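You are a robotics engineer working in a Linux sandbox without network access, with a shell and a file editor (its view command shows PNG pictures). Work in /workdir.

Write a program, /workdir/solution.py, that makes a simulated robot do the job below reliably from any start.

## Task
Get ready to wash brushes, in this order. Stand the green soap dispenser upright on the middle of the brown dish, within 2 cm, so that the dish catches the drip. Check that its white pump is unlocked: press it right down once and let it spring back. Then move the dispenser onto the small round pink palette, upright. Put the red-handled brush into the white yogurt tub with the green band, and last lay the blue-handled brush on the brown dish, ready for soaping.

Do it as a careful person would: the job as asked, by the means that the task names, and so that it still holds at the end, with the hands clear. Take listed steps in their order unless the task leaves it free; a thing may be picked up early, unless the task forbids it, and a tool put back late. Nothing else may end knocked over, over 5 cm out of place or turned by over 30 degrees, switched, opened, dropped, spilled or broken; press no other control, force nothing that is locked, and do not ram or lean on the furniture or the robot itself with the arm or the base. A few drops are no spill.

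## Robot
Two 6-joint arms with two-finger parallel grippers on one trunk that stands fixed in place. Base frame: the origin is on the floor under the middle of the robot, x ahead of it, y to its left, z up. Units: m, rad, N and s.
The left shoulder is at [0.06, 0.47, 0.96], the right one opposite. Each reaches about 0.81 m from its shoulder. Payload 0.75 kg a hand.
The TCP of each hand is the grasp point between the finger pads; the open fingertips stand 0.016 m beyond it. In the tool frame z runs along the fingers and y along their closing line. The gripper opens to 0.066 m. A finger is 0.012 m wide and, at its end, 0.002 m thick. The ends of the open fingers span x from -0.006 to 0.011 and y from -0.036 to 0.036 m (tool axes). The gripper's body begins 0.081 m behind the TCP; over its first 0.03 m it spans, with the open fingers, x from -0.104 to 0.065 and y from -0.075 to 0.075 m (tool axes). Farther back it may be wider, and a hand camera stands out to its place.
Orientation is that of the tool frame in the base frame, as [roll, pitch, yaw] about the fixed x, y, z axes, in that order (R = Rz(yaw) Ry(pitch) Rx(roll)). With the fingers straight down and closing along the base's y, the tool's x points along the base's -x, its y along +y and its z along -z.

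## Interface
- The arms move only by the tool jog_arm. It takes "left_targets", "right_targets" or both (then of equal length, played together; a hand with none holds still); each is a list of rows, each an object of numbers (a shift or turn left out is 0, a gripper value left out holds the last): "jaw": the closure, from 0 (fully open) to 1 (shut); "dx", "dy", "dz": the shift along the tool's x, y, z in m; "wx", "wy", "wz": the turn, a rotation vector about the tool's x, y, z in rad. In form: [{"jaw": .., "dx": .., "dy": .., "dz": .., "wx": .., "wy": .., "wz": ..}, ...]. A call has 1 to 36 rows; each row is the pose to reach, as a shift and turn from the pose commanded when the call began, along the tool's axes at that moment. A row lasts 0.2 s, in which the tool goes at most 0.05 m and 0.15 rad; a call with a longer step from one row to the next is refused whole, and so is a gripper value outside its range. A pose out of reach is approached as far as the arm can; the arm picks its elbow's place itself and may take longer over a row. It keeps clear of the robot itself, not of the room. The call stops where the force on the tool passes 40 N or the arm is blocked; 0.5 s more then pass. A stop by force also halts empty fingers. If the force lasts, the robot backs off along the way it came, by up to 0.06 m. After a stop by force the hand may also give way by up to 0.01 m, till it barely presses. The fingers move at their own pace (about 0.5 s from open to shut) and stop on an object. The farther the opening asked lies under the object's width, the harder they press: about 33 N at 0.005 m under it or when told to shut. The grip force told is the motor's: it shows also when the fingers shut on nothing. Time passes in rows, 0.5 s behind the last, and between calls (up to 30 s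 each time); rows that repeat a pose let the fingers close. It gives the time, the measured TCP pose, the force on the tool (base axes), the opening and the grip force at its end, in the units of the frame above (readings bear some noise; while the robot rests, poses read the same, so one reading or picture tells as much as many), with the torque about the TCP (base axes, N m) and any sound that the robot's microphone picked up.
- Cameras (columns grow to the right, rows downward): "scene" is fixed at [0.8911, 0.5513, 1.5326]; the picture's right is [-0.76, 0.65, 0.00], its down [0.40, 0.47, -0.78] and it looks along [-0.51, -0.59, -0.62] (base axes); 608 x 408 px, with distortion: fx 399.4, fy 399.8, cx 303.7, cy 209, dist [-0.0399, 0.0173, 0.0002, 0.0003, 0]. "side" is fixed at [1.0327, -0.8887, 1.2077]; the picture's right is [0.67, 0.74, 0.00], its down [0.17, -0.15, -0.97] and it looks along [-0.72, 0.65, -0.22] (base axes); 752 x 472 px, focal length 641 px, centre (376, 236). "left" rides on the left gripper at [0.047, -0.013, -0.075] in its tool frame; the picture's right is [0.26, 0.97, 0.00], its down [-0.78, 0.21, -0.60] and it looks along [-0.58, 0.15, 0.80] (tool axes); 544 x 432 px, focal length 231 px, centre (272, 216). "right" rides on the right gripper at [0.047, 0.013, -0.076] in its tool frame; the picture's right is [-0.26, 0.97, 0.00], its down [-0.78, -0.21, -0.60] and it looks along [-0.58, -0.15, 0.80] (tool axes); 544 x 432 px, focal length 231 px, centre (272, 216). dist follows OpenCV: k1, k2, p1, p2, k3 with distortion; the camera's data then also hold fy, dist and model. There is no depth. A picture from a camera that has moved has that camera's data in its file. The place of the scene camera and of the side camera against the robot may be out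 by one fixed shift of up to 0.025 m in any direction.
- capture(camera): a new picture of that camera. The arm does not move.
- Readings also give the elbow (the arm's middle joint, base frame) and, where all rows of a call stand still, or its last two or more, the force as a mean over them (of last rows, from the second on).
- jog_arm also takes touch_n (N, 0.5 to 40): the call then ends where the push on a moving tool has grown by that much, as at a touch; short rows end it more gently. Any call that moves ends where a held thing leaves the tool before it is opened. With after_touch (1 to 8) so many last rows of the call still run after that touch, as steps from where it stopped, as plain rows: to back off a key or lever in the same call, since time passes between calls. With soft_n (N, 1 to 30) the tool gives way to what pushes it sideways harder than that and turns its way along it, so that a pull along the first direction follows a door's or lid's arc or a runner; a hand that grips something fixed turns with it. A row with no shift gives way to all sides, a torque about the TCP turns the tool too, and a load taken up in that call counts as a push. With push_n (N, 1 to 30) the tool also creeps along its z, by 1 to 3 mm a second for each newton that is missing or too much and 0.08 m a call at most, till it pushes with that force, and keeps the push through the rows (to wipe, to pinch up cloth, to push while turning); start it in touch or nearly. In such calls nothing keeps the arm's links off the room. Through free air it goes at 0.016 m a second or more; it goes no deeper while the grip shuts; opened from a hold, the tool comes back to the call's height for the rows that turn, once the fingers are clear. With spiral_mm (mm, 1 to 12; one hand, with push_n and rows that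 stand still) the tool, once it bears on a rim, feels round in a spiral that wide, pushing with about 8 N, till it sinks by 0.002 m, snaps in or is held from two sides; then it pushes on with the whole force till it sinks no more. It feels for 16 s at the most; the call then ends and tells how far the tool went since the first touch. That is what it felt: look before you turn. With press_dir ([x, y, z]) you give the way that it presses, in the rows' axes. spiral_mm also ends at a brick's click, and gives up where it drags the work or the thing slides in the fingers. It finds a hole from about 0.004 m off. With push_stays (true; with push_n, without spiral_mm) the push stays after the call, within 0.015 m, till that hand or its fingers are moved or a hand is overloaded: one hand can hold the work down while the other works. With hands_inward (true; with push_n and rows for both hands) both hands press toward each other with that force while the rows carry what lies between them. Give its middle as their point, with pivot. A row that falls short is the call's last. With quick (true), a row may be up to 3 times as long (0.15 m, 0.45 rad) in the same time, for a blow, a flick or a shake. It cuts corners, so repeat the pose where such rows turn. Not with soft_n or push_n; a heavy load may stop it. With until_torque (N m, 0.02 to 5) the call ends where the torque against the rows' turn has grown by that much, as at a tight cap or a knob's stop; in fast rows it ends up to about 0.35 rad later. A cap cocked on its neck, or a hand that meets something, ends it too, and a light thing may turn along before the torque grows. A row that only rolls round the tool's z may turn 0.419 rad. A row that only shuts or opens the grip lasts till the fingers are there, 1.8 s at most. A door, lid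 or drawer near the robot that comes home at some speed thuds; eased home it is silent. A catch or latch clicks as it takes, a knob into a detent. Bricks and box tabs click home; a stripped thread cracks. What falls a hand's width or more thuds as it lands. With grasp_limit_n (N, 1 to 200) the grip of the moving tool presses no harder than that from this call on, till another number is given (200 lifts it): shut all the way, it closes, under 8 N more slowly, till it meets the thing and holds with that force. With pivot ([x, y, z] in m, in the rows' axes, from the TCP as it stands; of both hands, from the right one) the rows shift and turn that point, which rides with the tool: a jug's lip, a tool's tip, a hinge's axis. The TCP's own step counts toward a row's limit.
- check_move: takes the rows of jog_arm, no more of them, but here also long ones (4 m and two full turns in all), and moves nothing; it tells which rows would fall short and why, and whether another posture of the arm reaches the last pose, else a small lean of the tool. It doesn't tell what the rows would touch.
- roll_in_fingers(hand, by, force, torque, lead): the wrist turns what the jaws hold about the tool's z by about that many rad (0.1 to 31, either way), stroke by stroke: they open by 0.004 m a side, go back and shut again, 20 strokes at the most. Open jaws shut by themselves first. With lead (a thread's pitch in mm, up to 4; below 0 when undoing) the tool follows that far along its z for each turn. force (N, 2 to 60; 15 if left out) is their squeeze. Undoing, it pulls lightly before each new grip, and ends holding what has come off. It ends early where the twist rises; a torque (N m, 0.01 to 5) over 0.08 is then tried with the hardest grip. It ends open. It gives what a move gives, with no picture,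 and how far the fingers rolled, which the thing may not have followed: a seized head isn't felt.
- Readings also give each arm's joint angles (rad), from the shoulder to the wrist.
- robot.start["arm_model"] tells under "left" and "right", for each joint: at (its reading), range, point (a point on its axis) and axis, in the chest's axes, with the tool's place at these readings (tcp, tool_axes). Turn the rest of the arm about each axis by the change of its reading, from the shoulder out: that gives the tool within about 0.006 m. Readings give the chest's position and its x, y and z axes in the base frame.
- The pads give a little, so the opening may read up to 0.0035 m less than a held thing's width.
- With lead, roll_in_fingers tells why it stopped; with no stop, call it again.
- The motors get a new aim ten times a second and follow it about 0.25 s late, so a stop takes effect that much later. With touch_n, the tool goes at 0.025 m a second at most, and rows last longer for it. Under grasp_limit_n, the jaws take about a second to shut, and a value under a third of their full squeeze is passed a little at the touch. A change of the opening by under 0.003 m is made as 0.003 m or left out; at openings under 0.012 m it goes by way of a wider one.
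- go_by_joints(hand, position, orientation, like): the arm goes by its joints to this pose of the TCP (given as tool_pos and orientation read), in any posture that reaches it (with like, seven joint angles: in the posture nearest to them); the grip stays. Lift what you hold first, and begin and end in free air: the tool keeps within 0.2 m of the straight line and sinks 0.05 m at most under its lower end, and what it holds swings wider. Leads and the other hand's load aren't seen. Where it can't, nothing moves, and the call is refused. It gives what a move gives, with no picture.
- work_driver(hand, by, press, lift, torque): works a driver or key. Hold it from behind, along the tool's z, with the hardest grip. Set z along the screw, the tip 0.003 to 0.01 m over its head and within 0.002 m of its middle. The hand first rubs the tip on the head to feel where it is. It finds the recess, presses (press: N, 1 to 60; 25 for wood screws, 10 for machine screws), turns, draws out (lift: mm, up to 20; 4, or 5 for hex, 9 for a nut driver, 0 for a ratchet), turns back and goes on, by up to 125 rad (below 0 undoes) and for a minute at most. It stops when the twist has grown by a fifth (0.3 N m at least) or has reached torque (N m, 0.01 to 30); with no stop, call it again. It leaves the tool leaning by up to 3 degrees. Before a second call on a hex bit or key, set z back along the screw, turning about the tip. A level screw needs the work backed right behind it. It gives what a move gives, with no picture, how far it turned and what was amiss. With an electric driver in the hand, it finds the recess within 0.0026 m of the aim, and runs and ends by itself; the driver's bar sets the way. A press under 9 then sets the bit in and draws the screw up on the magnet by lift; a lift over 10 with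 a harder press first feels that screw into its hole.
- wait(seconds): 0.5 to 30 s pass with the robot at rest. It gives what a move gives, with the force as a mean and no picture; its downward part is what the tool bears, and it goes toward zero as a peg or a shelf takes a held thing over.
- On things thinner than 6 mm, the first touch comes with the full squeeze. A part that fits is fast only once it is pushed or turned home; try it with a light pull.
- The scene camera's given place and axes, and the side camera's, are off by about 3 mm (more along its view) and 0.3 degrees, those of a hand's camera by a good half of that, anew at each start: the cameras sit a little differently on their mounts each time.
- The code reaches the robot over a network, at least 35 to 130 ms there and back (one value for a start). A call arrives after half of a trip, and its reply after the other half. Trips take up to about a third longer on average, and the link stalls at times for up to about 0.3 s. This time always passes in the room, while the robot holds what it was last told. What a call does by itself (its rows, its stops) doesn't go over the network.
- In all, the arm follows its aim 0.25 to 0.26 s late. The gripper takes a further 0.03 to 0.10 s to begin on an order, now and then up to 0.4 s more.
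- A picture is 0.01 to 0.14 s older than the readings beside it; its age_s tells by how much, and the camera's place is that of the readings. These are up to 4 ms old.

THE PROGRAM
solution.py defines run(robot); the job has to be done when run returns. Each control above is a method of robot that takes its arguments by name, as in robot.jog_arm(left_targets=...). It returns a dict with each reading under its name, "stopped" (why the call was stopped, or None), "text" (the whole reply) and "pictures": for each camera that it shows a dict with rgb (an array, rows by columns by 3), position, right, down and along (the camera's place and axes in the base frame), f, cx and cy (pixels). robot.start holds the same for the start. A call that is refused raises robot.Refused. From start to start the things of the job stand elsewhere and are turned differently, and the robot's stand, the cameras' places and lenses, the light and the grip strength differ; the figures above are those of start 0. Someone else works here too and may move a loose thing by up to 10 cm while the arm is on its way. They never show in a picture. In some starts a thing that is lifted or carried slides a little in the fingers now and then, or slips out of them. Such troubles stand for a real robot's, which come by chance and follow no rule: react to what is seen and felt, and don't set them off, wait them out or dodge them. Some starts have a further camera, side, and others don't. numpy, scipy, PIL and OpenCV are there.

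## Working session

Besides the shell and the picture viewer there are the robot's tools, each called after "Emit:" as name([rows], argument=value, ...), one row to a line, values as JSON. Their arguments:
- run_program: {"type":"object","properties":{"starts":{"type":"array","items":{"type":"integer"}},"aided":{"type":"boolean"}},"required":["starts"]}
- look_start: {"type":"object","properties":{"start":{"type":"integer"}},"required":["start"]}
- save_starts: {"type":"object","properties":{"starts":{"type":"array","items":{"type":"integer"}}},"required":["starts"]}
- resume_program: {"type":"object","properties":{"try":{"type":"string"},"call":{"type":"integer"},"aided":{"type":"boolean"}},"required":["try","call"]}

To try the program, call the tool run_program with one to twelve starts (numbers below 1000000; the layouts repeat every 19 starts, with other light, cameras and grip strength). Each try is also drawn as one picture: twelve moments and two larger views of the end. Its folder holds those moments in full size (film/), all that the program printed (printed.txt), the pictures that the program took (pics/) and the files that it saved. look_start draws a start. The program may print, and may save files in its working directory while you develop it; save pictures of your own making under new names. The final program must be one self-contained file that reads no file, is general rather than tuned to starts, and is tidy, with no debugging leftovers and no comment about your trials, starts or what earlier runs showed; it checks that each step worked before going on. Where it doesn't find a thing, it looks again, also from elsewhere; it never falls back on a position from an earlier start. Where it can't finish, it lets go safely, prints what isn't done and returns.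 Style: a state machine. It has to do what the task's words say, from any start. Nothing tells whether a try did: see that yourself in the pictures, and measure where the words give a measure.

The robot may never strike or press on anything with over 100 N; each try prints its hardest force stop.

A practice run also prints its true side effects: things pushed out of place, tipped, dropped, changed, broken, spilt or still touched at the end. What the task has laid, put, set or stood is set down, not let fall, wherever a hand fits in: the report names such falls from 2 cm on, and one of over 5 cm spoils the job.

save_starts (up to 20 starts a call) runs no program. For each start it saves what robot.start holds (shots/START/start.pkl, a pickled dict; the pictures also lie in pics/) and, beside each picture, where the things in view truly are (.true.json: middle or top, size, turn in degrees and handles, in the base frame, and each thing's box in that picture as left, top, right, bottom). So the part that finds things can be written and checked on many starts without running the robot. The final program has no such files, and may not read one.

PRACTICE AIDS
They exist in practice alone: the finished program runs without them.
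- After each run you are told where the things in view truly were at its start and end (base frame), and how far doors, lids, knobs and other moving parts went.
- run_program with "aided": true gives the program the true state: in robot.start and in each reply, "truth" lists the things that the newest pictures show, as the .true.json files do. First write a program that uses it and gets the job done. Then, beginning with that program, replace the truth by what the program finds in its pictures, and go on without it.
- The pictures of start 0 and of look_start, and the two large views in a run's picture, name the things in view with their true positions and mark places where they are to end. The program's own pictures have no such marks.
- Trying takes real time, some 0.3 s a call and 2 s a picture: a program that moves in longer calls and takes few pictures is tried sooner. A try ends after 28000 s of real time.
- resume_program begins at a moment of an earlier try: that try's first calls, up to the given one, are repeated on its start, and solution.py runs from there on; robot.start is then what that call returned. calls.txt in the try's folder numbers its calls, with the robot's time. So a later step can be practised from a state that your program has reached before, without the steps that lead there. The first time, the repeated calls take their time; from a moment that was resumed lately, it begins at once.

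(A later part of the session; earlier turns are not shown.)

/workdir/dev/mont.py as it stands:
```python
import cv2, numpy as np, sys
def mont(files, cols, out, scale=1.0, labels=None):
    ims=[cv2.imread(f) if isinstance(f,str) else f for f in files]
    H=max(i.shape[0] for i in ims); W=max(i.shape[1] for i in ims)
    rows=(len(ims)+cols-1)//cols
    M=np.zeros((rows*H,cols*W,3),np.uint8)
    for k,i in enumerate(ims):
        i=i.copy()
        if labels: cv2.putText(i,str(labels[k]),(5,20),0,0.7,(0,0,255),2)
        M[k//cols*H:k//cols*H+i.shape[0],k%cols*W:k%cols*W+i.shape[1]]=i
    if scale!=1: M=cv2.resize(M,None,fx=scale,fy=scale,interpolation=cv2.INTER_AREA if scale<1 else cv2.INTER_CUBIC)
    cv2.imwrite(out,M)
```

View /workdir/view/disp.png

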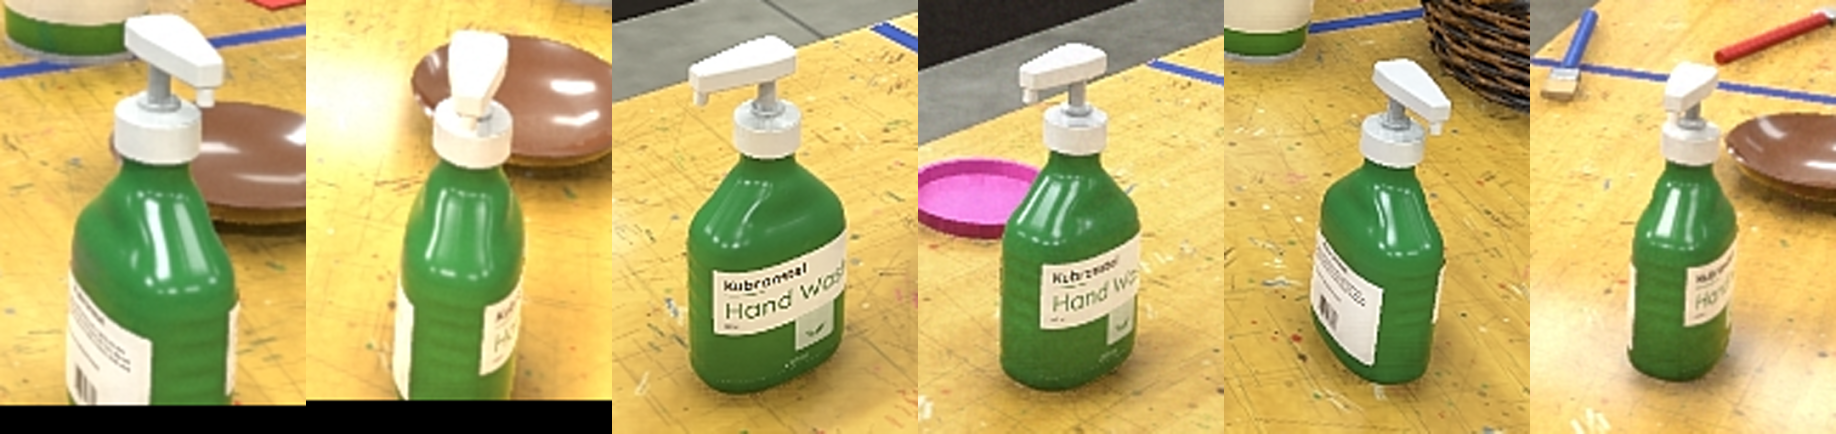

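View /workdir/view/dish.png

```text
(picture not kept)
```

Emit:
save_starts(starts=[20,21,22,23,24,25,26,27,28,29,30,31,32,33,34,35,36,37,38,39])

```text
shots/20: start.pkl, pics/000_scene.true.json, pics/000_right.true.json, pics/000_left.true.json, pics/000_side.true.json
shots/21: start.pkl, pics/000_scene.true.json, pics/000_right.true.json, pics/000_left.true.json, pics/000_side.true.json
shots/22: start.pkl, pics/000_scene.true.json, pics/000_right.true.json, pics/000_left.true.json, pics/000_side.true.json
shots/23: start.pkl, pics/000_scene.true.json, pics/000_right.true.json, pics/000_left.true.json, pics/000_side.true.json
shots/24: start.pkl, pics/000_scene.true.json, pics/000_right.true.json, pics/000_left.true.json, pics/000_side.true.json
shots/25: start.pkl, pics/000_scene.true.json, pics/000_right.true.json, pics/000_left.true.json, pics/000_side.true.json
shots/26: start.pkl, pics/000_scene.true.json, pics/000_right.true.json, pics/000_left.true.json, pics/000_side.true.json
shots/27: start.pkl, pics/000_scene.true.json, pics/000_right.true.json, pics/000_left.true.json, pics/000_side.true.json
shots/28: start.pkl, pics/000_scene.true.json, pics/000_right.true.json, pics/000_left.true.json, pics/000_side.true.json
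shots/29: start.pkl, pics/000_scene.true.json, pics/000_right.true.json, pics/000_left.true.json, pics/000_side.true.json
shots/30: start.pkl, pics/000_scene.true.json, pics/000_right.true.json, pics/000_left.true.json, pics/000_side.true.json
shots/31: start.pkl, pics/000_scene.true.json, pics/000_right.true.json, pics/000_left.true.json, pics/000_side.true.json
shots/32: start.pkl, pics/000_scene.true.json, pics/000_right.true.json, pics/000_left.true.json, pics/000_side.true.json
shots/33: start.pkl, pics/000_scene.true.json, pics/000_right.true.json, pics/000_left.true.json, pics/000_side.true.json
shots/34: start.pkl, pics/000_scene.true.json, pics/000_right.true.json, pics/000_left.true.json, pics/000_side.true.json
shots/35: start.pkl, pics/000_scene.true.json, pics/000_right.true.json, pics/000_left.true.json, pics/000_side.true.json
shots/36: start.pkl, pics/000_scene.true.json, pics/000_right.true.json, pics/000_left.true.json, pics/000_side.true.json
shots/37: start.pkl, pics/000_scene.true.json, pics/000_right.true.json, pics/000_left.true.json, pics/000_side.true.json
shots/38: start.pkl, pics/000_scene.true.json, pics/000_right.true.json, pics/000_left.true.json, pics/000_side.true.json
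shots/39: start.pkl, pics/000_scene.true.json, pics/000_right.true.json, pics/000_left.true.json, pics/000_side.true.json
```

```bash
cd /workdir/dev; python3 -c "
from mont import *
r=range(19,39)
mont([f'../shots/{i}/pics/000_scene.png' for i in r],5,f'../view/scene3.png',labels=list(r),scale=0.62)
mont([f'../shots/{i}/pics/000_left.png' for i in r],5,f'../view/left3.png',labels=list(r),scale=0.62)
"
```

```text
(no output)
```

View /workdir/view/scene3.png

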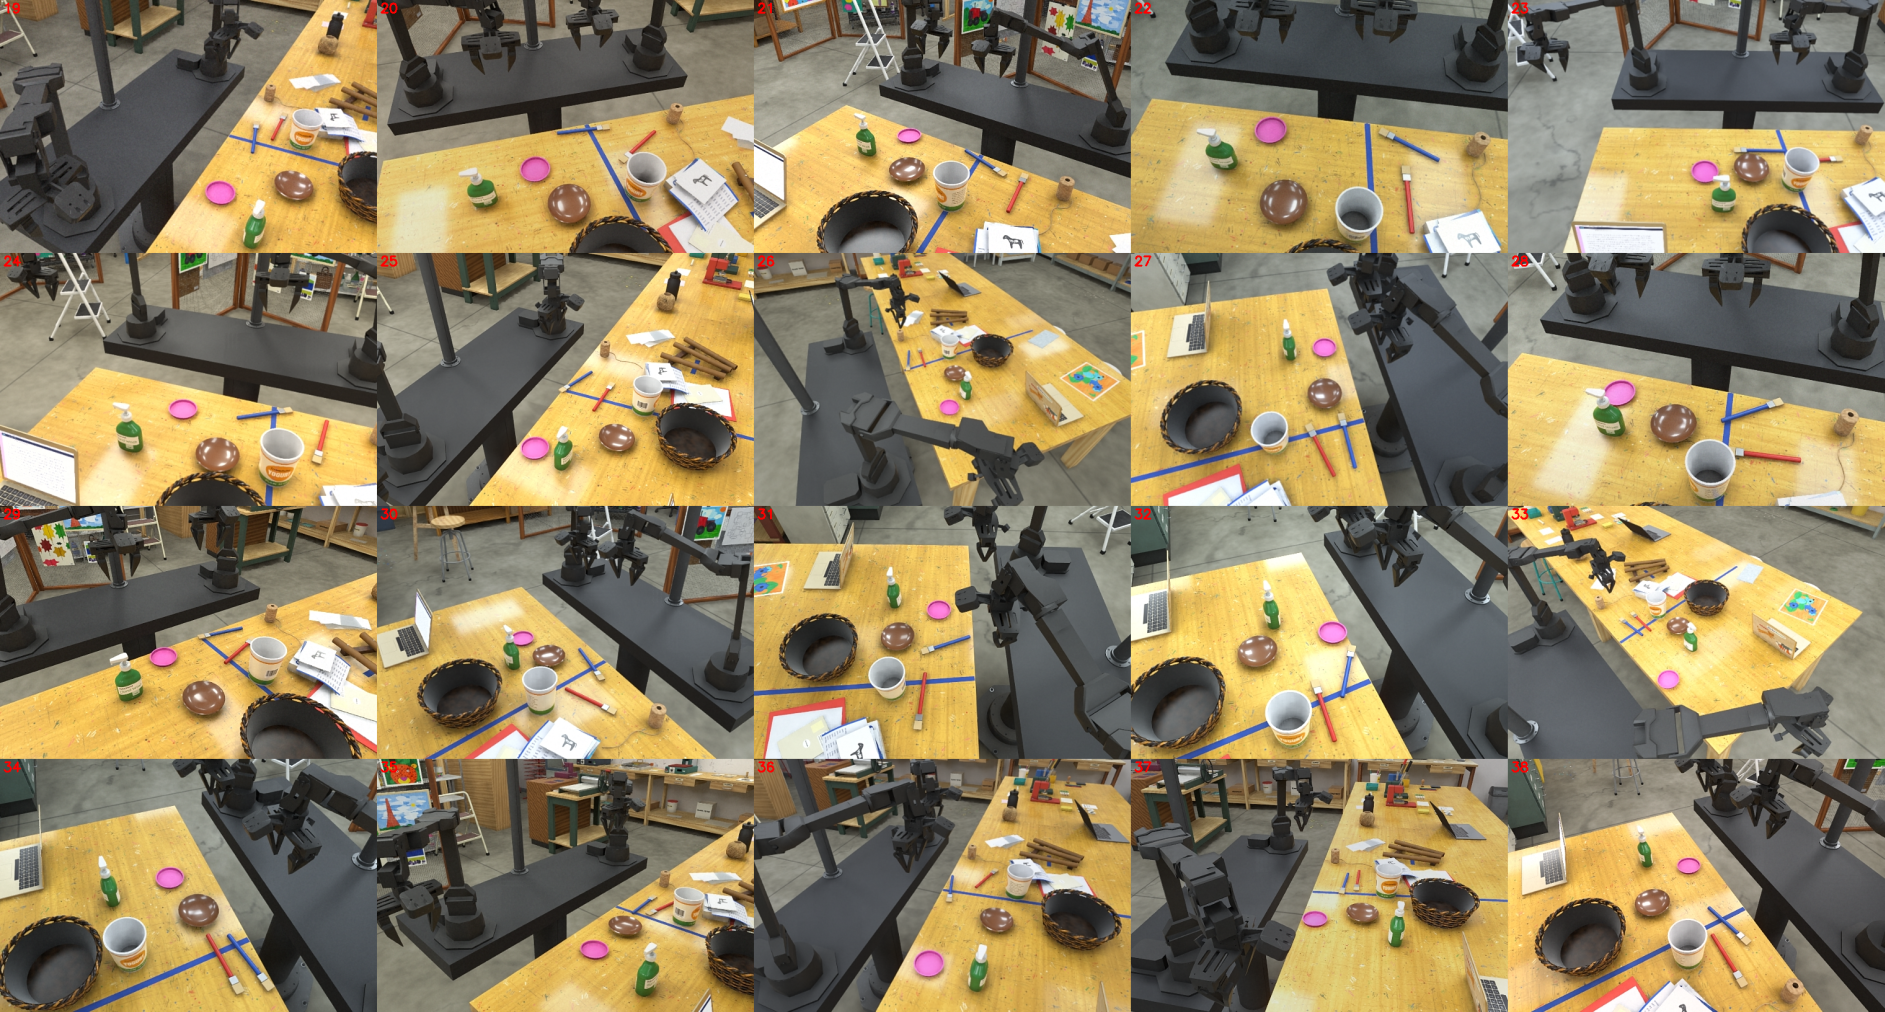

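View /workdir/view/left3.png

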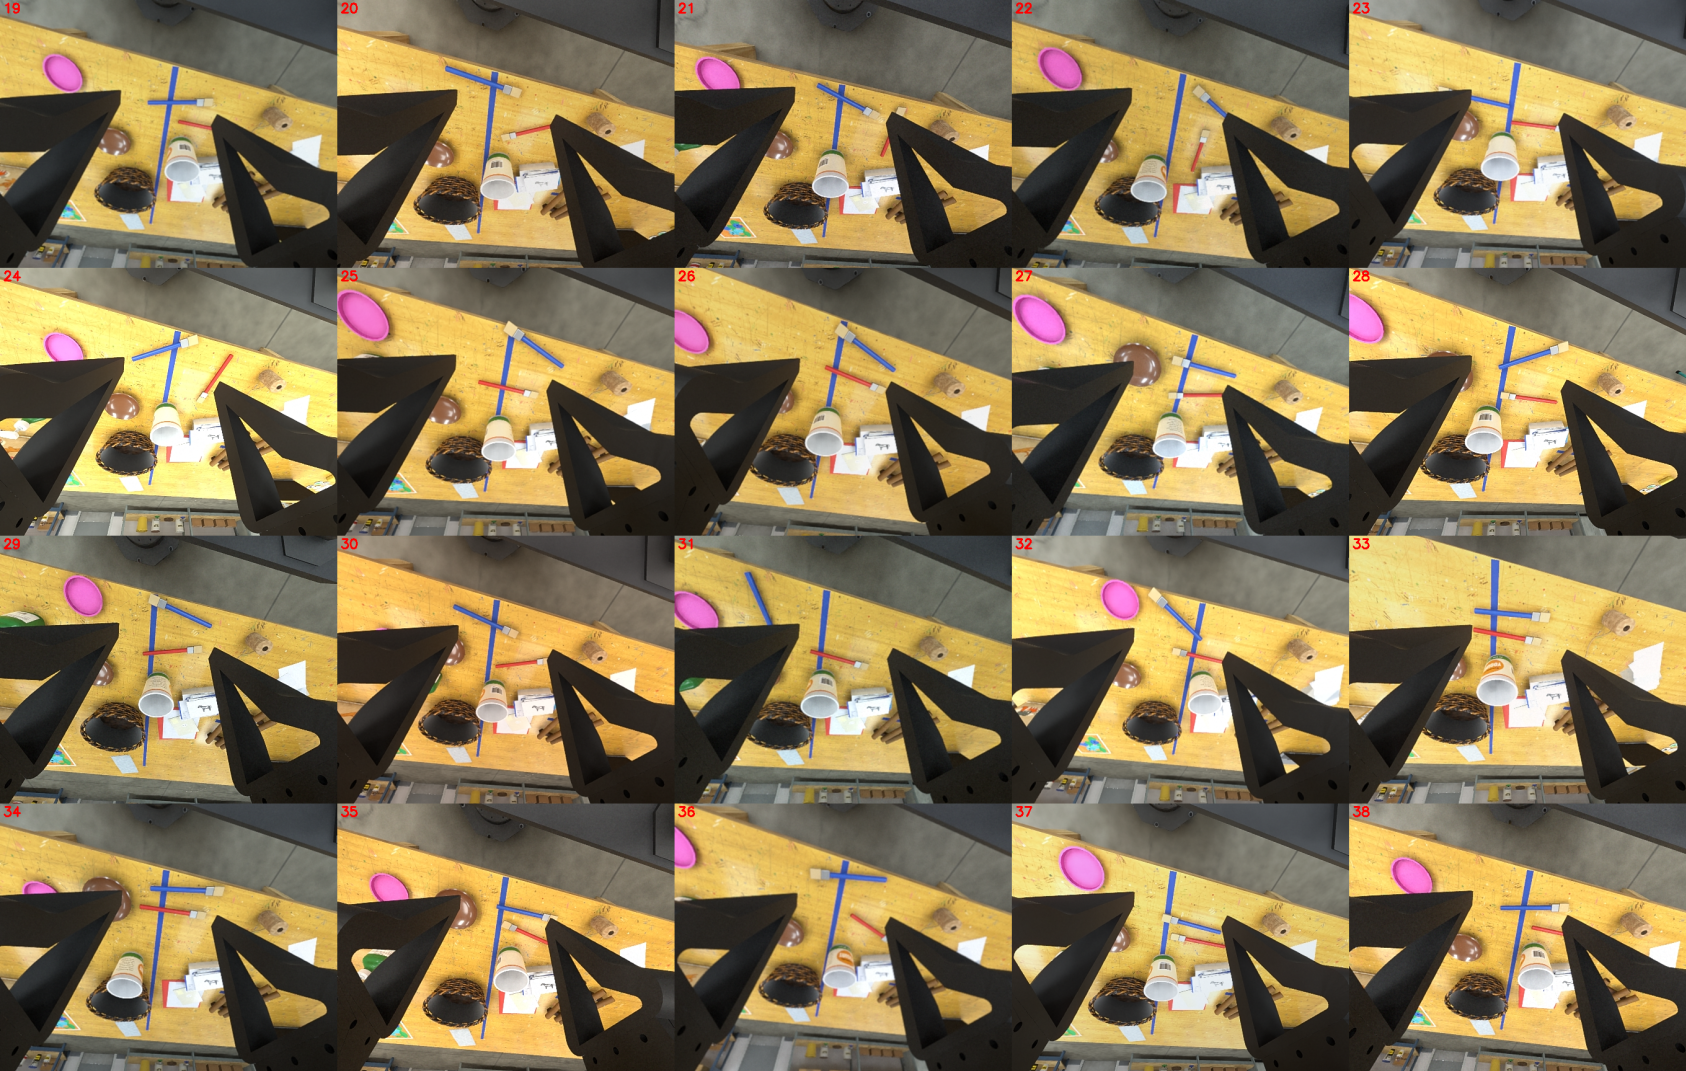

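```bash
cd /workdir/dev; cat > base0.py <<'E'
import numpy as np, cv2, pickle, time, os
from scipy.spatial.transform import Rotation as Rot
def Rz(a): c,s=np.cos(a),np.sin(a); return np.array([[c,-s,0],[s,c,0],[0,0,1.]])
def Ry(a): c,s=np.cos(a),np.sin(a); return np.array([[c,0,s],[0,1.,0],[-s,0,c]])
def rv(R): return Rot.from_matrix(R).as_rotvec()
def rm(v): return Rot.from_rotvec(v).as_matrix()
SH={'left':np.array([.06,.47,.96]),'right':np.array([.06,-.47,.96])}
L1,L2,L3,BEND=0.3057,0.3,0.1997,0.196
def fk(h,q):
    A=Rz(q[0]); e=SH[h]+A@Ry(q[1]+BEND)[:,2]*L1; F=A@Ry(q[1]+q[2]); w=e+F[:,2]*L2
    R=F@Rz(q[3])@Ry(q[4])@Rz(q[5]); return w+R[:,2]*L3,R
def toolR(yaw,pitch,roll=0): return Rz(yaw)@Ry(np.pi/2+pitch)@Rz(roll)
LOG=[]
class Bot:
    def __init__(s,robot):
        s.r=robot; s.last=robot.start; LOG.append(('start',{},robot.start)); s.cmd={h:s.pose(h) for h in SH}
    def call(s,name,**k):
        s.last=getattr(s.r,name)(**k); LOG.append((name,dict(k,cmd=dict(s.cmd)),s.last)); 
        if s.last['stopped']: print('STOP',s.last['stopped'])
        return s.last
    def pose(s,h): return np.array(s.last[h+'_tool_pos']),Rot.from_euler('xyz',s.last[h+'_orientation']).as_matrix()
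    def rel(s,h,dp,dw=np.zeros(3),step=.03,jaw=None,hold=0,**k):
        p,R=s.cmd[h]; dp=np.array(dp,float)
        n=int(max(1,np.ceil(np.linalg.norm(dp)/step),np.ceil(np.linalg.norm(dw)/.12)))
        rows=[]
        for i in list(range(1,n+1))+[n]*hold:
            a=R.T@dp*i/n; b=R.T@dw*i/n
            rows.append(dict(zip(['dx','dy','dz','wx','wy','wz'],map(float,[*a,*b]))))
            if jaw is not None: rows[-1]['jaw']=jaw
        s.cmd[h]=(p+dp,rm(dw)@R)
        return s.call('jog_arm',**{h+'_targets':rows},**k)
    def go(s,h,P,Rt,it=2,v=True,**k):
        for i in range(it):
            p,R=s.pose(h)
            s.rel(h,P-p,rv(Rt@R.T),**k)
            p,R=s.pose(h)
            if v: print(h,i,'t',s.last['t'],'err mm',np.round((p-P)*1e3,1),'deg',np.round(np.degrees(rv(R@Rt.T)),1),'cmd-meas',np.round((s.cmd[h][0]-p)*1e3,1),'F',s.last[h+'_ft_force'],'q',s.last[h+'_joint angles'])
    def cap(s,c): return s.call('capture',camera=c)
def save(): pickle.dump(LOG,open('log.pkl','wb'))
E
cat > e1.py <<'E'
def run(robot):
    b=Bot(robot); print(os.getcwd(), robot.start.get('truth'))
    try:
        d=np.radians
        first=True
        for h,poses in [('right',[(.36,-.35,1.10,20,85,0),(.45,-.2,1.08,30,75,0),(.40,-.30,1.0,20,60,0),(.42,-.29,.96,0,45,0),(.46,-.29,.93,0,35,0),(.5,-.12,.96,35,45,0),(.52,-.1,.93,35,35,0),(.5,-.05,.93,5,35,0),(.4,-.15,.95,45,70,0),(.4,-.1,.95,45,90,0),(.4,-.1,.95,45,90,90),(.4,-.1,.95,45,90,0),(.4,-.1,.95,45,90,-90),(.36,-.35,1.10,20,85,0)]),
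                        ('left',[(.4,.2,1.1,-30,85,0),(.45,.25,1.0,-30,70,0),(.42,.25,.9,-30,90,0),(.42,.25,.9,-30,90,80),(.42,.25,.9,-30,90,160),(.42,.25,.9,-30,90,80),(.42,.25,.9,-30,90,0),(.42,.25,.9,-30,90,-80),(.45,.05,1.0,-45,60,0),(.45,.28,1.0,-25,40,0),(.4,.2,1.1,-30,85,0)])]:
            for x,y,z,a,p,r in poses:
                b.go(h,np.array([x,y,z]),toolR(d(a),d(p),d(r)),it=3)
                if first: print(b.last['text'], list(b.last), list(b.last['pictures']))
                c=b.cap(h)
                if first: print(c['text'],list(c)); first=False
    finally: save()
E
cat base0.py e1.py > ../solution.py
```

```text
(no output)
```

Emit:
run_program(starts=[0], aided=true)

```text
start 0: the program crashed; ended at 5 s after 4 calls; force stops 0; side effects: none; picture: runs/003_start0/film.png
truly, at the start (base frame, m): soap dispenser middle [0.551, -0.283, 0.848], turned 90.0 degrees; glazed dish middle [0.603, -0.036, 0.793], turned -38.0 degrees; soap dispenser pump middle [0.551, -0.293, 0.938], slid to -0.0 (shut 0.0, open 0.013); round palette middle [0.396, -0.176, 0.786], turned -74.0 degrees; wash brush middle [0.462, 0.273, 0.786], turned 91.0 degrees; yogurt tub middle [0.569, 0.213, 0.844], turned 1.0 degrees; glaze brush middle [0.396, 0.159, 0.786], turned 105.0 degrees
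truly, at the end (base frame, m): soap dispenser middle [0.551, -0.283, 0.848], turned 90.0 degrees; glazed dish middle [0.603, -0.036, 0.793], turned -38.0 degrees; soap dispenser pump middle [0.551, -0.293, 0.938], slid to -0.0 (shut 0.0, open 0.013); round palette middle [0.396, -0.176, 0.786], turned -74.0 degrees; wash brush middle [0.462, 0.273, 0.786], turned 91.0 degrees; yogurt tub middle [0.569, 0.213, 0.844], turned 1.0 degrees; glaze brush middle [0.396, 0.159, 0.786], turned 105.0 degrees
truly, parts that move: soap dispenser pump slides from 0 (shut) to 13 (open) mm: -0 at the start, -0 to -0 on the way, -0 at the end
aw': 105.0, 'tilt': 0, 'foot_top_z': [0.78, 0.792]}]
right 0 t 2.8 err mm [-2.  -1.5 -2.4] deg [-0.7  0.5 -0.1] cmd-meas [2.  1.5 2.4] F [-9.7, -4.9, -7.0] q [0.386, -0.173, 0.0, 1.639, -0.01, 1.6, 0.037]
right 1 t 3.7 err mm [ 0.3  0.8 -0.3] deg [-0.4 -0.1 -0.1] cmd-meas [1.7 0.7 2.7] F [-10.0, -3.8, -6.6] q [0.389, -0.168, 0.0, 1.63, -0.01, 1.595, 0.038]
right 2 t 4.5 err mm [0.9 1.4 0. ] deg [ 0.2 -0.  -0.1] cmd-meas [ 0.8 -0.7  2.7] F [-4.0, -0.8, -1.2] q [0.384, -0.168, 0.0, 1.628, 0.0, 1.592, 0.035]
t: 4.5
left_tool_pos: [0.2624, 0.1243, 1.1322]
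left_orientation: [3.131, -0.007, 3.141]
left_ft_force: [2.5, -4.8, 4.4]
left_wrist_torque: [0.12, 0.01, 0.05]
left_grip_width: 0.066
left_grasp_force: 0.1
left_joint angles: [1.04, 0.195, 0.0, 1.073, 0.002, 1.885, 1.04]
left_elbow: [0.119, 0.3689, 1.243]
right_tool_pos: [0.3609, -0.3486, 1.1]
right_orientation: [3.138, 0.089, -2.794]
right_ft_force: [-4.0, -0.8, -1.2]
right_wrist_torque: [-0.26, 0.33, -0.08]
right_grip_width: 0.066
right_grasp_force: 0.0
right_joint angles: [0.384, -0.168, 0.0, 1.628, 0.0, 1.592, 0.035]
right_elbow: [0.0678, -0.4671, 1.2662]
right joints allow a turn about the tool's z of: [2.967, -2.967]
chest position: [0.0, 0.0002, 0.96]
chest axes: [[1.0, 0.0, 0.0], [0.0, 1.0, 0.0], [0.0, 0.0, 1.0]] ['stopped', 'text', 't', 'left_tool_pos', 'left_orientation', 'left_ft_force', 'left_wrist_torque', 'left_grip_width', 'left_grasp_force', 'left_joint angles', 'left_elbow', 'right_tool_pos', 'right_orientation', 'right_ft_force', 'right_wrist_torque', 'right_grip_width', 'right_grasp_force', 'right_joint angles', 'right_elbow', "right joints allow a turn about the tool's z of", 'chest position', 'chest axes', 'truth', 'pictures'] []
taken ['stopped', 'text', 'taken', 'truth', 'pictures']
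Traceback (most recent call last):
  File "solution.py", line 48, in run
    b.go(h,np.array([x,y,z]),toolR(d(a),d(p),d(r)),it=3)
    ~~~~^^^^^^^^^^^^^^^^^^^^^^^^^^^^^^^^^^^^^^^^^^^^^^^^
  File "solution.py", line 34, in go
    p,R=s.pose(h)
        ~~~~~~^^^
  File "solution.py", line 21, in pose
    def pose(s,h): return np.array(s.last[h+'_tool_pos']),Rot.from_euler('xyz',s.last[h+'_orientation']).as_matrix()
                                   ~~~~~~^^^^^^^^^^^^^^^
KeyError: 'right_tool_pos'
```

```bash
cd /workdir/dev; python3 - <<'E'
s=open('base0.py').read()
s=s.replace("""        s.last=getattr(s.r,name)(**k); LOG.append((name,dict(k,cmd=dict(s.cmd)),s.last)); 
        if s.last['stopped']: print('STOP',s.last['stopped'])
        return s.last""","""        r=getattr(s.r,name)(**k); LOG.append((name,dict(k,cmd=dict(s.cmd)),r))
        if 't' in r: s.last=r
        if r['stopped']: print('STOP',r['stopped'])
        return r""")
open('base0.py','w').write(s)
s=open('e1.py').read()
s=s.replace("first=True","first=False").replace(", robot.start.get('truth')","")
open('e1.py','w').write(s)
E
cat base0.py e1.py > ../solution.py; ls -R ../runs | head -30
```

```text
../runs:
003_start0

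../runs/003_start0:
calls.txt
film
film.png
log.pkl
pics
printed.txt
solution.py

../runs/003_start0/film:
00_0s.png
01_0s.png
02_0s.png
03_0s.png
04_0s.png
05_0s.png
06_5s.png
07_5s.png
08_5s.png
09_5s.png
10_5s.png
11_5s.png

../runs/003_start0/pics:
000_left.json
000_left.png
000_right.json
```

Emit:
run_program(starts=[0,19,38], aided=true)

```text
start 0: the program ran to its end; ended at 108 s after 100 calls; force stops 0; side effects: none; picture: runs/004_start0/film.png
truly, at the start (base frame, m): soap dispenser middle [0.551, -0.283, 0.848], turned 90.0 degrees; glazed dish middle [0.603, -0.036, 0.793], turned -38.0 degrees; soap dispenser pump middle [0.551, -0.293, 0.938], slid to -0.0 (shut 0.0, open 0.013); round palette middle [0.396, -0.176, 0.786], turned -74.0 degrees; wash brush middle [0.462, 0.273, 0.786], turned 91.0 degrees; yogurt tub middle [0.569, 0.213, 0.844], turned 1.0 degrees; glaze brush middle [0.396, 0.159, 0.786], turned 105.0 degrees
truly, at the end (base frame, m): soap dispenser middle [0.551, -0.283, 0.848], turned 90.0 degrees; glazed dish middle [0.603, -0.036, 0.793], turned -38.0 degrees; soap dispenser pump middle [0.551, -0.293, 0.938], slid to -0.0 (shut 0.0, open 0.013); round palette middle [0.396, -0.176, 0.786], turned -74.0 degrees; wash brush middle [0.462, 0.273, 0.786], turned 91.0 degrees; yogurt tub middle [0.569, 0.213, 0.844], turned 1.0 degrees; glaze brush middle [0.396, 0.159, 0.786], turned 105.0 degrees; string spool middle [0.36, 0.45, 0.818], turned 90.0 degrees; twine offcut middle [0.46, 0.454, 0.782]; card set middle [0.64, 0.388, 0.819], turned 108.0 degrees; card set middle [0.645, 0.386, 0.822], turned 120.0 degrees; card set middle [0.655, 0.383, 0.828], turned 117.0 degrees; card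 set middle [0.649, 0.387, 0.825], turned 112.0 degrees; card set middle [0.638, 0.393, 0.816], turned 116.0 degrees; paperback book middle [0.643, 0.365, 0.797], turned 110.0 degrees
truly, parts that move: soap dispenser pump slides from 0 (shut) to 13 (open) mm: -0 at the start, -0 to -0 on the way, -0 at the end; stickered laptop lid turns from 0 (shut) to 135 (open) degrees: 107 at the start, 107 to 107 on the way, 107 at the end
.003, 1.14, -1.363]
left 2 t 84.0 err mm [ 0.  -0.1 -0.6] deg [-0.  -0.1  0.3] cmd-meas [-0.3  2.8  1. ] F [7.2, -4.3, 2.1] q [0.55, 0.318, 0.0, 1.693, -0.002, 1.131, -1.365]
left 0 t 87.3 err mm [-1.2  1.5 -0.7] deg [ 0.1  0.6 -0.3] cmd-meas [0.9 1.3 1.7] F [-4.7, 3.3, -2.9] q [0.545, 0.318, 0.0, 1.693, 0.005, 1.141, 0.012]
left 1 t 88.1 err mm [-1.3  1.1 -0.6] deg [-0.1  0.5  0.1] cmd-meas [2.2 0.2 2.3] F [-6.0, 3.7, -2.3] q [0.545, 0.318, 0.0, 1.691, 0.007, 1.141, 0.019]
left 2 t 89.0 err mm [ 0.1  0.5 -0.4] deg [-0.3  0.2  0.1] cmd-meas [ 2.1 -0.3  2.7] F [0.1, 1.0, -0.6] q [0.546, 0.318, 0.0, 1.691, 0.005, 1.134, 0.021]
left 0 t 92.2 err mm [ 1.3 -1.   4.8] deg [ 0.5  0.4 -0.3] cmd-meas [ 0.8  0.7 -2.1] F [-7.4, 4.9, 0.4] q [0.55, 0.321, 0.0, 1.665, -0.003, 1.166, 1.417]
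left 1 t 93.0 err mm [ 1.8 -1.7  0.9] deg [ 0.  -0.1  0.1] cmd-meas [-1.   2.4 -3. ] F [5.3, -3.3, 4.8] q [0.55, 0.321, 0.0, 1.679, 0.0, 1.14, 1.422]
left 2 t 93.9 err mm [-0.6  0.5 -3.1] deg [0.2 0.2 0.2] cmd-meas [-0.4  1.9  0.1] F [6.9, -5.5, 3.2] q [0.548, 0.321, 0.0, 1.695, 0.0, 1.131, 1.422]
left 0 t 97.7 err mm [-1.5  4.5  1.2] deg [-0.1 -0.   0.7] cmd-meas [ 1.1 -2.6 -1.1] F [-12.6, 13.7, -2.2] q [0.829, 0.398, 0.0, 1.304, -0.035, 0.915, 0.07]
left 1 t 98.7 err mm [ 0.4 -0.7  0.8] deg [-0.3 -0.3 -0.2] cmd-meas [ 0.7 -1.9 -1.9] F [-13.9, 14.5, -3.9] q [0.831, 0.414, 0.0, 1.283, -0.028, 0.916, 0.052]
left 2 t 99.6 err mm [ 0.2 -2.4  1. ] deg [-0.5 -0.1 -0.5] cmd-meas [ 0.5  0.5 -2.9] F [-1.0, 0.7, 1.9] q [0.831, 0.419, 0.0, 1.274, -0.019, 0.92, 0.045]
left 0 t 102.1 err mm [  1.9  -3.8 -10.6] deg [ 0.8  1.5 -0.2] cmd-meas [-1.4  4.3  7.7] F [12.7, -7.5, -0.2] q [0.471, -0.117, 0.0, 2.183, -0.105, 0.234, 0.12]
left 1 t 103.0 err mm [-0.6  1.  -0.4] deg [-0.3  0.2  0.3] cmd-meas [-0.8  3.3  8.1] F [12.2, -8.8, 0.7] q [0.459, -0.154, 0.0, 2.199, -0.079, 0.225, 0.099]
left 2 t 103.8 err mm [0.  2.8 0.8] deg [-0.1 -0.2  0.5] cmd-meas [-0.8  0.5  7.3] F [8.9, -2.4, 0.0] q [0.459, -0.155, 0.0, 2.201, -0.105, 0.223, 0.12]
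left 0 t 106.0 err mm [-1.3  3.7  8.9] deg [-1.  -1.6 -0.7] cmd-meas [ 0.5 -3.2 -1.6] F [-13.5, 10.7, -11.0] q [0.672, 0.185, 0.0, 1.175, -0.014, 1.663, 0.133]
left 1 t 106.9 err mm [-0.6 -0.6  1.1] deg [-0.1  0.3 -0.2] cmd-meas [ 1.1 -2.6 -2.7] F [-13.0, 12.9, -11.6] q [0.677, 0.22, 0.0, 1.148, -0.009, 1.691, 0.147]
left 2 t 107.9 err mm [-0.6 -0.7  0.8] deg [0.4 0.3 0.1] cmd-meas [ 1.7 -1.9 -3.5] F [-9.5, 8.9, -5.2] q [0.681, 0.223, 0.0, 1.143, -0.016, 1.696, 0.155]

start 19: the program ran to its end; ended at 100 s after 100 calls; force stops 0; side effects: none; picture: runs/004_start19/film.png
truly, at the start (base frame, m): soap dispenser middle [0.551, -0.283, 0.848], turned 90.0 degrees; glazed dish middle [0.603, -0.036, 0.793], turned -38.0 degrees; soap dispenser pump middle [0.551, -0.293, 0.938], slid to -0.0 (shut 0.0, open 0.013); round palette middle [0.396, -0.176, 0.786], turned -74.0 degrees; wash brush middle [0.462, 0.273, 0.786], turned 91.0 degrees; yogurt tub middle [0.569, 0.213, 0.844], turned 1.0 degrees; glaze brush middle [0.396, 0.159, 0.786], turned 105.0 degrees
truly, at the end (base frame, m): soap dispenser middle [0.551, -0.283, 0.848], turned 90.0 degrees; glazed dish middle [0.603, -0.036, 0.793], turned -38.0 degrees; soap dispenser pump middle [0.551, -0.293, 0.938], slid to -0.0 (shut 0.0, open 0.013); round palette middle [0.396, -0.176, 0.786], turned -74.0 degrees; wash brush middle [0.462, 0.273, 0.786], turned 91.0 degrees; yogurt tub middle [0.569, 0.213, 0.844], turned 1.0 degrees; glaze brush middle [0.396, 0.159, 0.786], turned 105.0 degrees; string spool middle [0.36, 0.45, 0.818], turned 90.0 degrees; twine offcut middle [0.46, 0.454, 0.782]; card set middle [0.64, 0.388, 0.819], turned 108.0 degrees; card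 set middle [0.645, 0.386, 0.822], turned 120.0 degrees; card set middle [0.655, 0.383, 0.828], turned 117.0 degrees; card set middle [0.649, 0.387, 0.825], turned 112.0 degrees; card set middle [0.638, 0.393, 0.816], turned 116.0 degrees; paperback book middle [0.643, 0.365, 0.797], turned 110.0 degrees
truly, parts that move: soap dispenser pump slides from 0 (shut) to 13 (open) mm: -0 at the start, -0 to -0 on the way, -0 at the end; stickered laptop lid turns from 0 (shut) to 135 (open) degrees: 107 at the start, 107 to 107 on the way, 107 at the end
0.003, 1.154, -1.36]
left 2 t 77.8 err mm [-0.4 -0.4 -1.5] deg [-0.2 -0.2 -0.2] cmd-meas [ 0.2  3.2 -5.2] F [2.7, -2.6, 5.3] q [0.55, 0.316, 0.0, 1.696, 0.0, 1.126, -1.374]
left 0 t 80.8 err mm [-0.4  1.3 -2.6] deg [-1.1  0.6 -0.3] cmd-meas [ 0.6  1.9 -2.6] F [-2.1, 1.0, 1.7] q [0.536, 0.318, 0.0, 1.698, 0.023, 1.126, -0.002]
left 1 t 81.6 err mm [-1.2  2.2 -2.5] deg [-0.1  0.5  0.4] cmd-meas [ 1.8 -0.3 -0.1] F [-11.1, 7.9, -2.7] q [0.543, 0.318, 0.0, 1.698, 0.005, 1.134, 0.023]
left 2 t 82.4 err mm [-0.1  0.8 -0.9] deg [ 0.3 -0.1  0.4] cmd-meas [ 1.9 -1.1  0.8] F [-11.7, 8.5, -3.0] q [0.55, 0.318, 0.0, 1.693, -0.005, 1.134, 0.033]
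left 0 t 85.5 err mm [-0.4 -2.5  2.4] deg [-0.3  0.7 -0.9] cmd-meas [ 2.3  1.4 -1.6] F [-4.4, 1.5, 2.3] q [0.55, 0.319, 0.0, 1.676, 0.012, 1.152, 1.4]
left 1 t 86.2 err mm [ 2.1 -1.6  1.9] deg [-0.2 -0.1  0.3] cmd-meas [ 0.2  3.  -3.5] F [4.9, -3.4, 5.7] q [0.548, 0.321, 0.0, 1.679, 0.003, 1.14, 1.424]
left 2 t 87.0 err mm [-0.2  0.6 -2.3] deg [0.1 0.1 0.3] cmd-meas [ 0.4  2.4 -1.2] F [5.4, -3.3, 4.2] q [0.548, 0.319, 0.0, 1.693, 0.0, 1.131, 1.424]
left 0 t 90.7 err mm [-1.3  6.7 -0.2] deg [-0.3 -0.4  0.8] cmd-meas [ 1.7 -4.3 -1. ] F [-12.6, 13.5, -3.2] q [0.826, 0.391, 0.0, 1.323, -0.038, 0.897, 0.07]
left 1 t 91.6 err mm [ 0.9 -2.3  1.2] deg [-0.2 -0.3 -0.3] cmd-meas [ 0.8 -2.  -2.2] F [-15.5, 16.2, -6.0] q [0.833, 0.421, 0.0, 1.271, -0.028, 0.923, 0.051]
left 2 t 92.3 err mm [ 0.7 -2.6  0.2] deg [-0.1 -0.2 -0.4] cmd-meas [ 0.1  0.6 -2.4] F [5.6, -7.1, 6.4] q [0.833, 0.422, 0.0, 1.269, -0.026, 0.925, 0.049]
left 0 t 94.7 err mm [  0.1  -2.3 -10. ] deg [ 0.2  1.5 -0.1] cmd-meas [-0.   2.9  7.6] F [12.8, -8.2, 0.5] q [0.464, -0.126, 0.0, 2.192, -0.059, 0.227, 0.08]
left 1 t 95.5 err mm [0.4 1.8 0.1] deg [-0.  -0.2  0.5] cmd-meas [-0.4  1.1  7.5] F [14.1, -5.0, 0.4] q [0.461, -0.152, 0.0, 2.197, -0.12, 0.222, 0.138]
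left 2 t 96.3 err mm [0.3 0.8 0.3] deg [ 0.2 -0.2  0. ] cmd-meas [-0.7  0.3  7.2] F [8.5, -3.4, -3.8] q [0.461, -0.152, 0.0, 2.197, -0.096, 0.222, 0.106]
left 0 t 98.3 err mm [-1.5  3.5  8.4] deg [-0.8 -1.2 -0.4] cmd-meas [ 0.8 -3.2 -1.2] F [-13.1, 10.2, -10.9] q [0.674, 0.19, 0.0, 1.168, -0.014, 1.672, 0.14]
left 1 t 99.1 err mm [-0.5 -0.6  1.2] deg [-0.2  0.3  0.1] cmd-meas [ 1.3 -2.6 -2.4] F [-12.3, 11.6, -10.8] q [0.677, 0.22, 0.0, 1.147, -0.009, 1.691, 0.154]
left 2 t 99.9 err mm [-0.5 -0.7  1.1] deg [-0.2  0.3  0.1] cmd-meas [ 1.8 -1.9 -3.5] F [-4.4, 4.6, -1.2] q [0.677, 0.222, 0.0, 1.147, -0.009, 1.691, 0.154]

start 38: the program ran to its end; ended at 95 s after 100 calls; force stops 0; side effects: none; picture: runs/004_start38/film.png
truly, at the start (base frame, m): soap dispenser middle [0.551, -0.283, 0.848], turned 90.0 degrees; glazed dish middle [0.603, -0.036, 0.793], turned -38.0 degrees; soap dispenser pump middle [0.551, -0.293, 0.938], slid to -0.0 (shut 0.0, open 0.013); round palette middle [0.396, -0.176, 0.786], turned -74.0 degrees; wash brush middle [0.462, 0.273, 0.786], turned 91.0 degrees; yogurt tub middle [0.569, 0.213, 0.844], turned 1.0 degrees; glaze brush middle [0.396, 0.159, 0.786], turned 105.0 degrees
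truly, at the end (base frame, m): soap dispenser middle [0.551, -0.283, 0.848], turned 90.0 degrees; glazed dish middle [0.603, -0.036, 0.793], turned -38.0 degrees; soap dispenser pump middle [0.551, -0.293, 0.938], slid to -0.0 (shut 0.0, open 0.013); round palette middle [0.396, -0.176, 0.786], turned -74.0 degrees; wash brush middle [0.462, 0.273, 0.786], turned 91.0 degrees; yogurt tub middle [0.569, 0.213, 0.844], turned 1.0 degrees; glaze brush middle [0.396, 0.159, 0.786], turned 105.0 degrees; string spool middle [0.36, 0.45, 0.818], turned 90.0 degrees; twine offcut middle [0.46, 0.454, 0.782]; card set middle [0.64, 0.388, 0.819], turned 108.0 degrees; card set middle [0.645, 0.386, 0.822], turned 120.0 degrees; card set middle [0.655, 0.382, 0.828], turned 117.0 degrees; card set middle [0.649, 0.387, 0.825], turned 112.0 degrees; card set middle [0.638, 0.393, 0.816], turned 116.0 degrees; paperback book middle [0.643, 0.364, 0.797], turned 110.0 degrees
truly, parts that move: soap dispenser pump slides from 0 (shut) to 13 (open) mm: -0 at the start, -0 to -0 on the way, -0 at the end; stickered laptop lid turns from 0 (shut) to 135 (open) degrees: 107 at the start, 107 to 107 on the way, 107 at the end
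002, 1.145, -1.367]
left 2 t 74.0 err mm [ 0.6 -0.2 -1.1] deg [-0.1 -0.   0.3] cmd-meas [-0.3  1.3  0.8] F [8.1, -6.4, 2.8] q [0.548, 0.319, 0.0, 1.691, 0.0, 1.131, -1.368]
left 0 t 77.0 err mm [-2.4  1.2 -0.9] deg [ 0.4  0.8 -0.4] cmd-meas [2.1 0.1 1.7] F [-5.7, 3.3, -2.2] q [0.548, 0.319, 0.0, 1.691, 0.002, 1.148, 0.016]
left 1 t 77.7 err mm [-1.4  1.2 -0.5] deg [ 0.1  0.6 -0.1] cmd-meas [ 3.5 -1.1  2.2] F [-5.9, 3.3, -2.6] q [0.546, 0.319, 0.0, 1.689, 0.005, 1.145, 0.017]
left 2 t 78.5 err mm [ 1.2  0.6 -0.5] deg [-0.  -0.1  0.5] cmd-meas [ 2.3 -1.7  2.7] F [-2.0, 2.7, -0.8] q [0.546, 0.319, 0.0, 1.689, 0.0, 1.133, 0.03]
left 0 t 81.5 err mm [ 1.  -1.1  4.4] deg [ 0.6  0.1 -0.4] cmd-meas [ 1.3 -0.6 -1.7] F [-10.7, 5.9, 0.3] q [0.553, 0.319, 0.0, 1.67, -0.007, 1.157, 1.421]
left 1 t 82.2 err mm [ 1.8 -3.1  3.1] deg [-0.2 -0.2  0.1] cmd-meas [-0.5  2.5 -4.8] F [4.0, -3.3, 6.6] q [0.552, 0.319, 0.0, 1.676, 0.0, 1.143, 1.426]
left 2 t 82.9 err mm [-0.5 -0.1 -1.8] deg [-0.1  0.   0.2] cmd-meas [-0.   2.6 -3. ] F [6.1, -3.8, 5.3] q [0.55, 0.319, 0.0, 1.693, 0.002, 1.129, 1.424]
left 0 t 86.5 err mm [-1.4  7.6 -0.9] deg [ 0.2 -0.4  0.9] cmd-meas [ 1.4 -5.  -2.1] F [-12.2, 13.8, -4.1] q [0.827, 0.393, 0.0, 1.321, -0.044, 0.904, 0.072]
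left 1 t 87.3 err mm [ 1.1 -1.3  0.8] deg [-0.4 -0.3 -0.5] cmd-meas [ 0.3 -3.7 -2.9] F [-12.4, 15.8, -5.7] q [0.827, 0.417, 0.0, 1.278, -0.021, 0.916, 0.042]
left 2 t 88.0 err mm [ 0.7 -1.5  0.7] deg [-0.3 -0.  -0.4] cmd-meas [-0.4 -2.2 -3.6] F [-12.6, 13.5, -4.7] q [0.829, 0.419, 0.0, 1.274, -0.017, 0.923, 0.042]
left 0 t 90.2 err mm [  0.5  -4.1 -10.8] deg [0.5 1.6 0.3] cmd-meas [-0.9  1.9  7.2] F [13.8, -6.7, 0.3] q [0.475, -0.12, 0.0, 2.187, -0.12, 0.236, 0.148]
left 1 t 90.9 err mm [-0.3  1.   0.1] deg [-0.2 -0.3 -0.4] cmd-meas [-0.6  0.9  7.1] F [12.6, -6.8, 0.8] q [0.457, -0.154, 0.0, 2.201, -0.049, 0.216, 0.058]
left 2 t 91.7 err mm [0.  2.5 0. ] deg [-0.2 -0.2  0.5] cmd-meas [-0.6 -1.6  7.1] F [7.0, -1.7, -4.4] q [0.459, -0.154, 0.0, 2.203, -0.099, 0.218, 0.117]
left 0 t 93.7 err mm [-1.5  2.1  9.6] deg [-0.6 -1.  -0.3] cmd-meas [ 0.9 -3.7 -2.5] F [-12.8, 10.4, -11.4] q [0.677, 0.199, 0.0, 1.15, -0.016, 1.686, 0.145]
left 1 t 94.5 err mm [-0.6 -1.9  2.8] deg [-0.1 -0.  -0.4] cmd-meas [ 1.5 -1.8 -5.3] F [-9.7, 6.7, -6.1] q [0.681, 0.222, 0.0, 1.141, -0.012, 1.693, 0.147]
left 2 t 95.2 err mm [-0.7 -2.   0.1] deg [-0.1  0.3 -0.2] cmd-meas [ 2.2  0.2 -5.4] F [4.1, -4.1, 8.2] q [0.679, 0.223, 0.0, 1.147, -0.009, 1.689, 0.15]
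```

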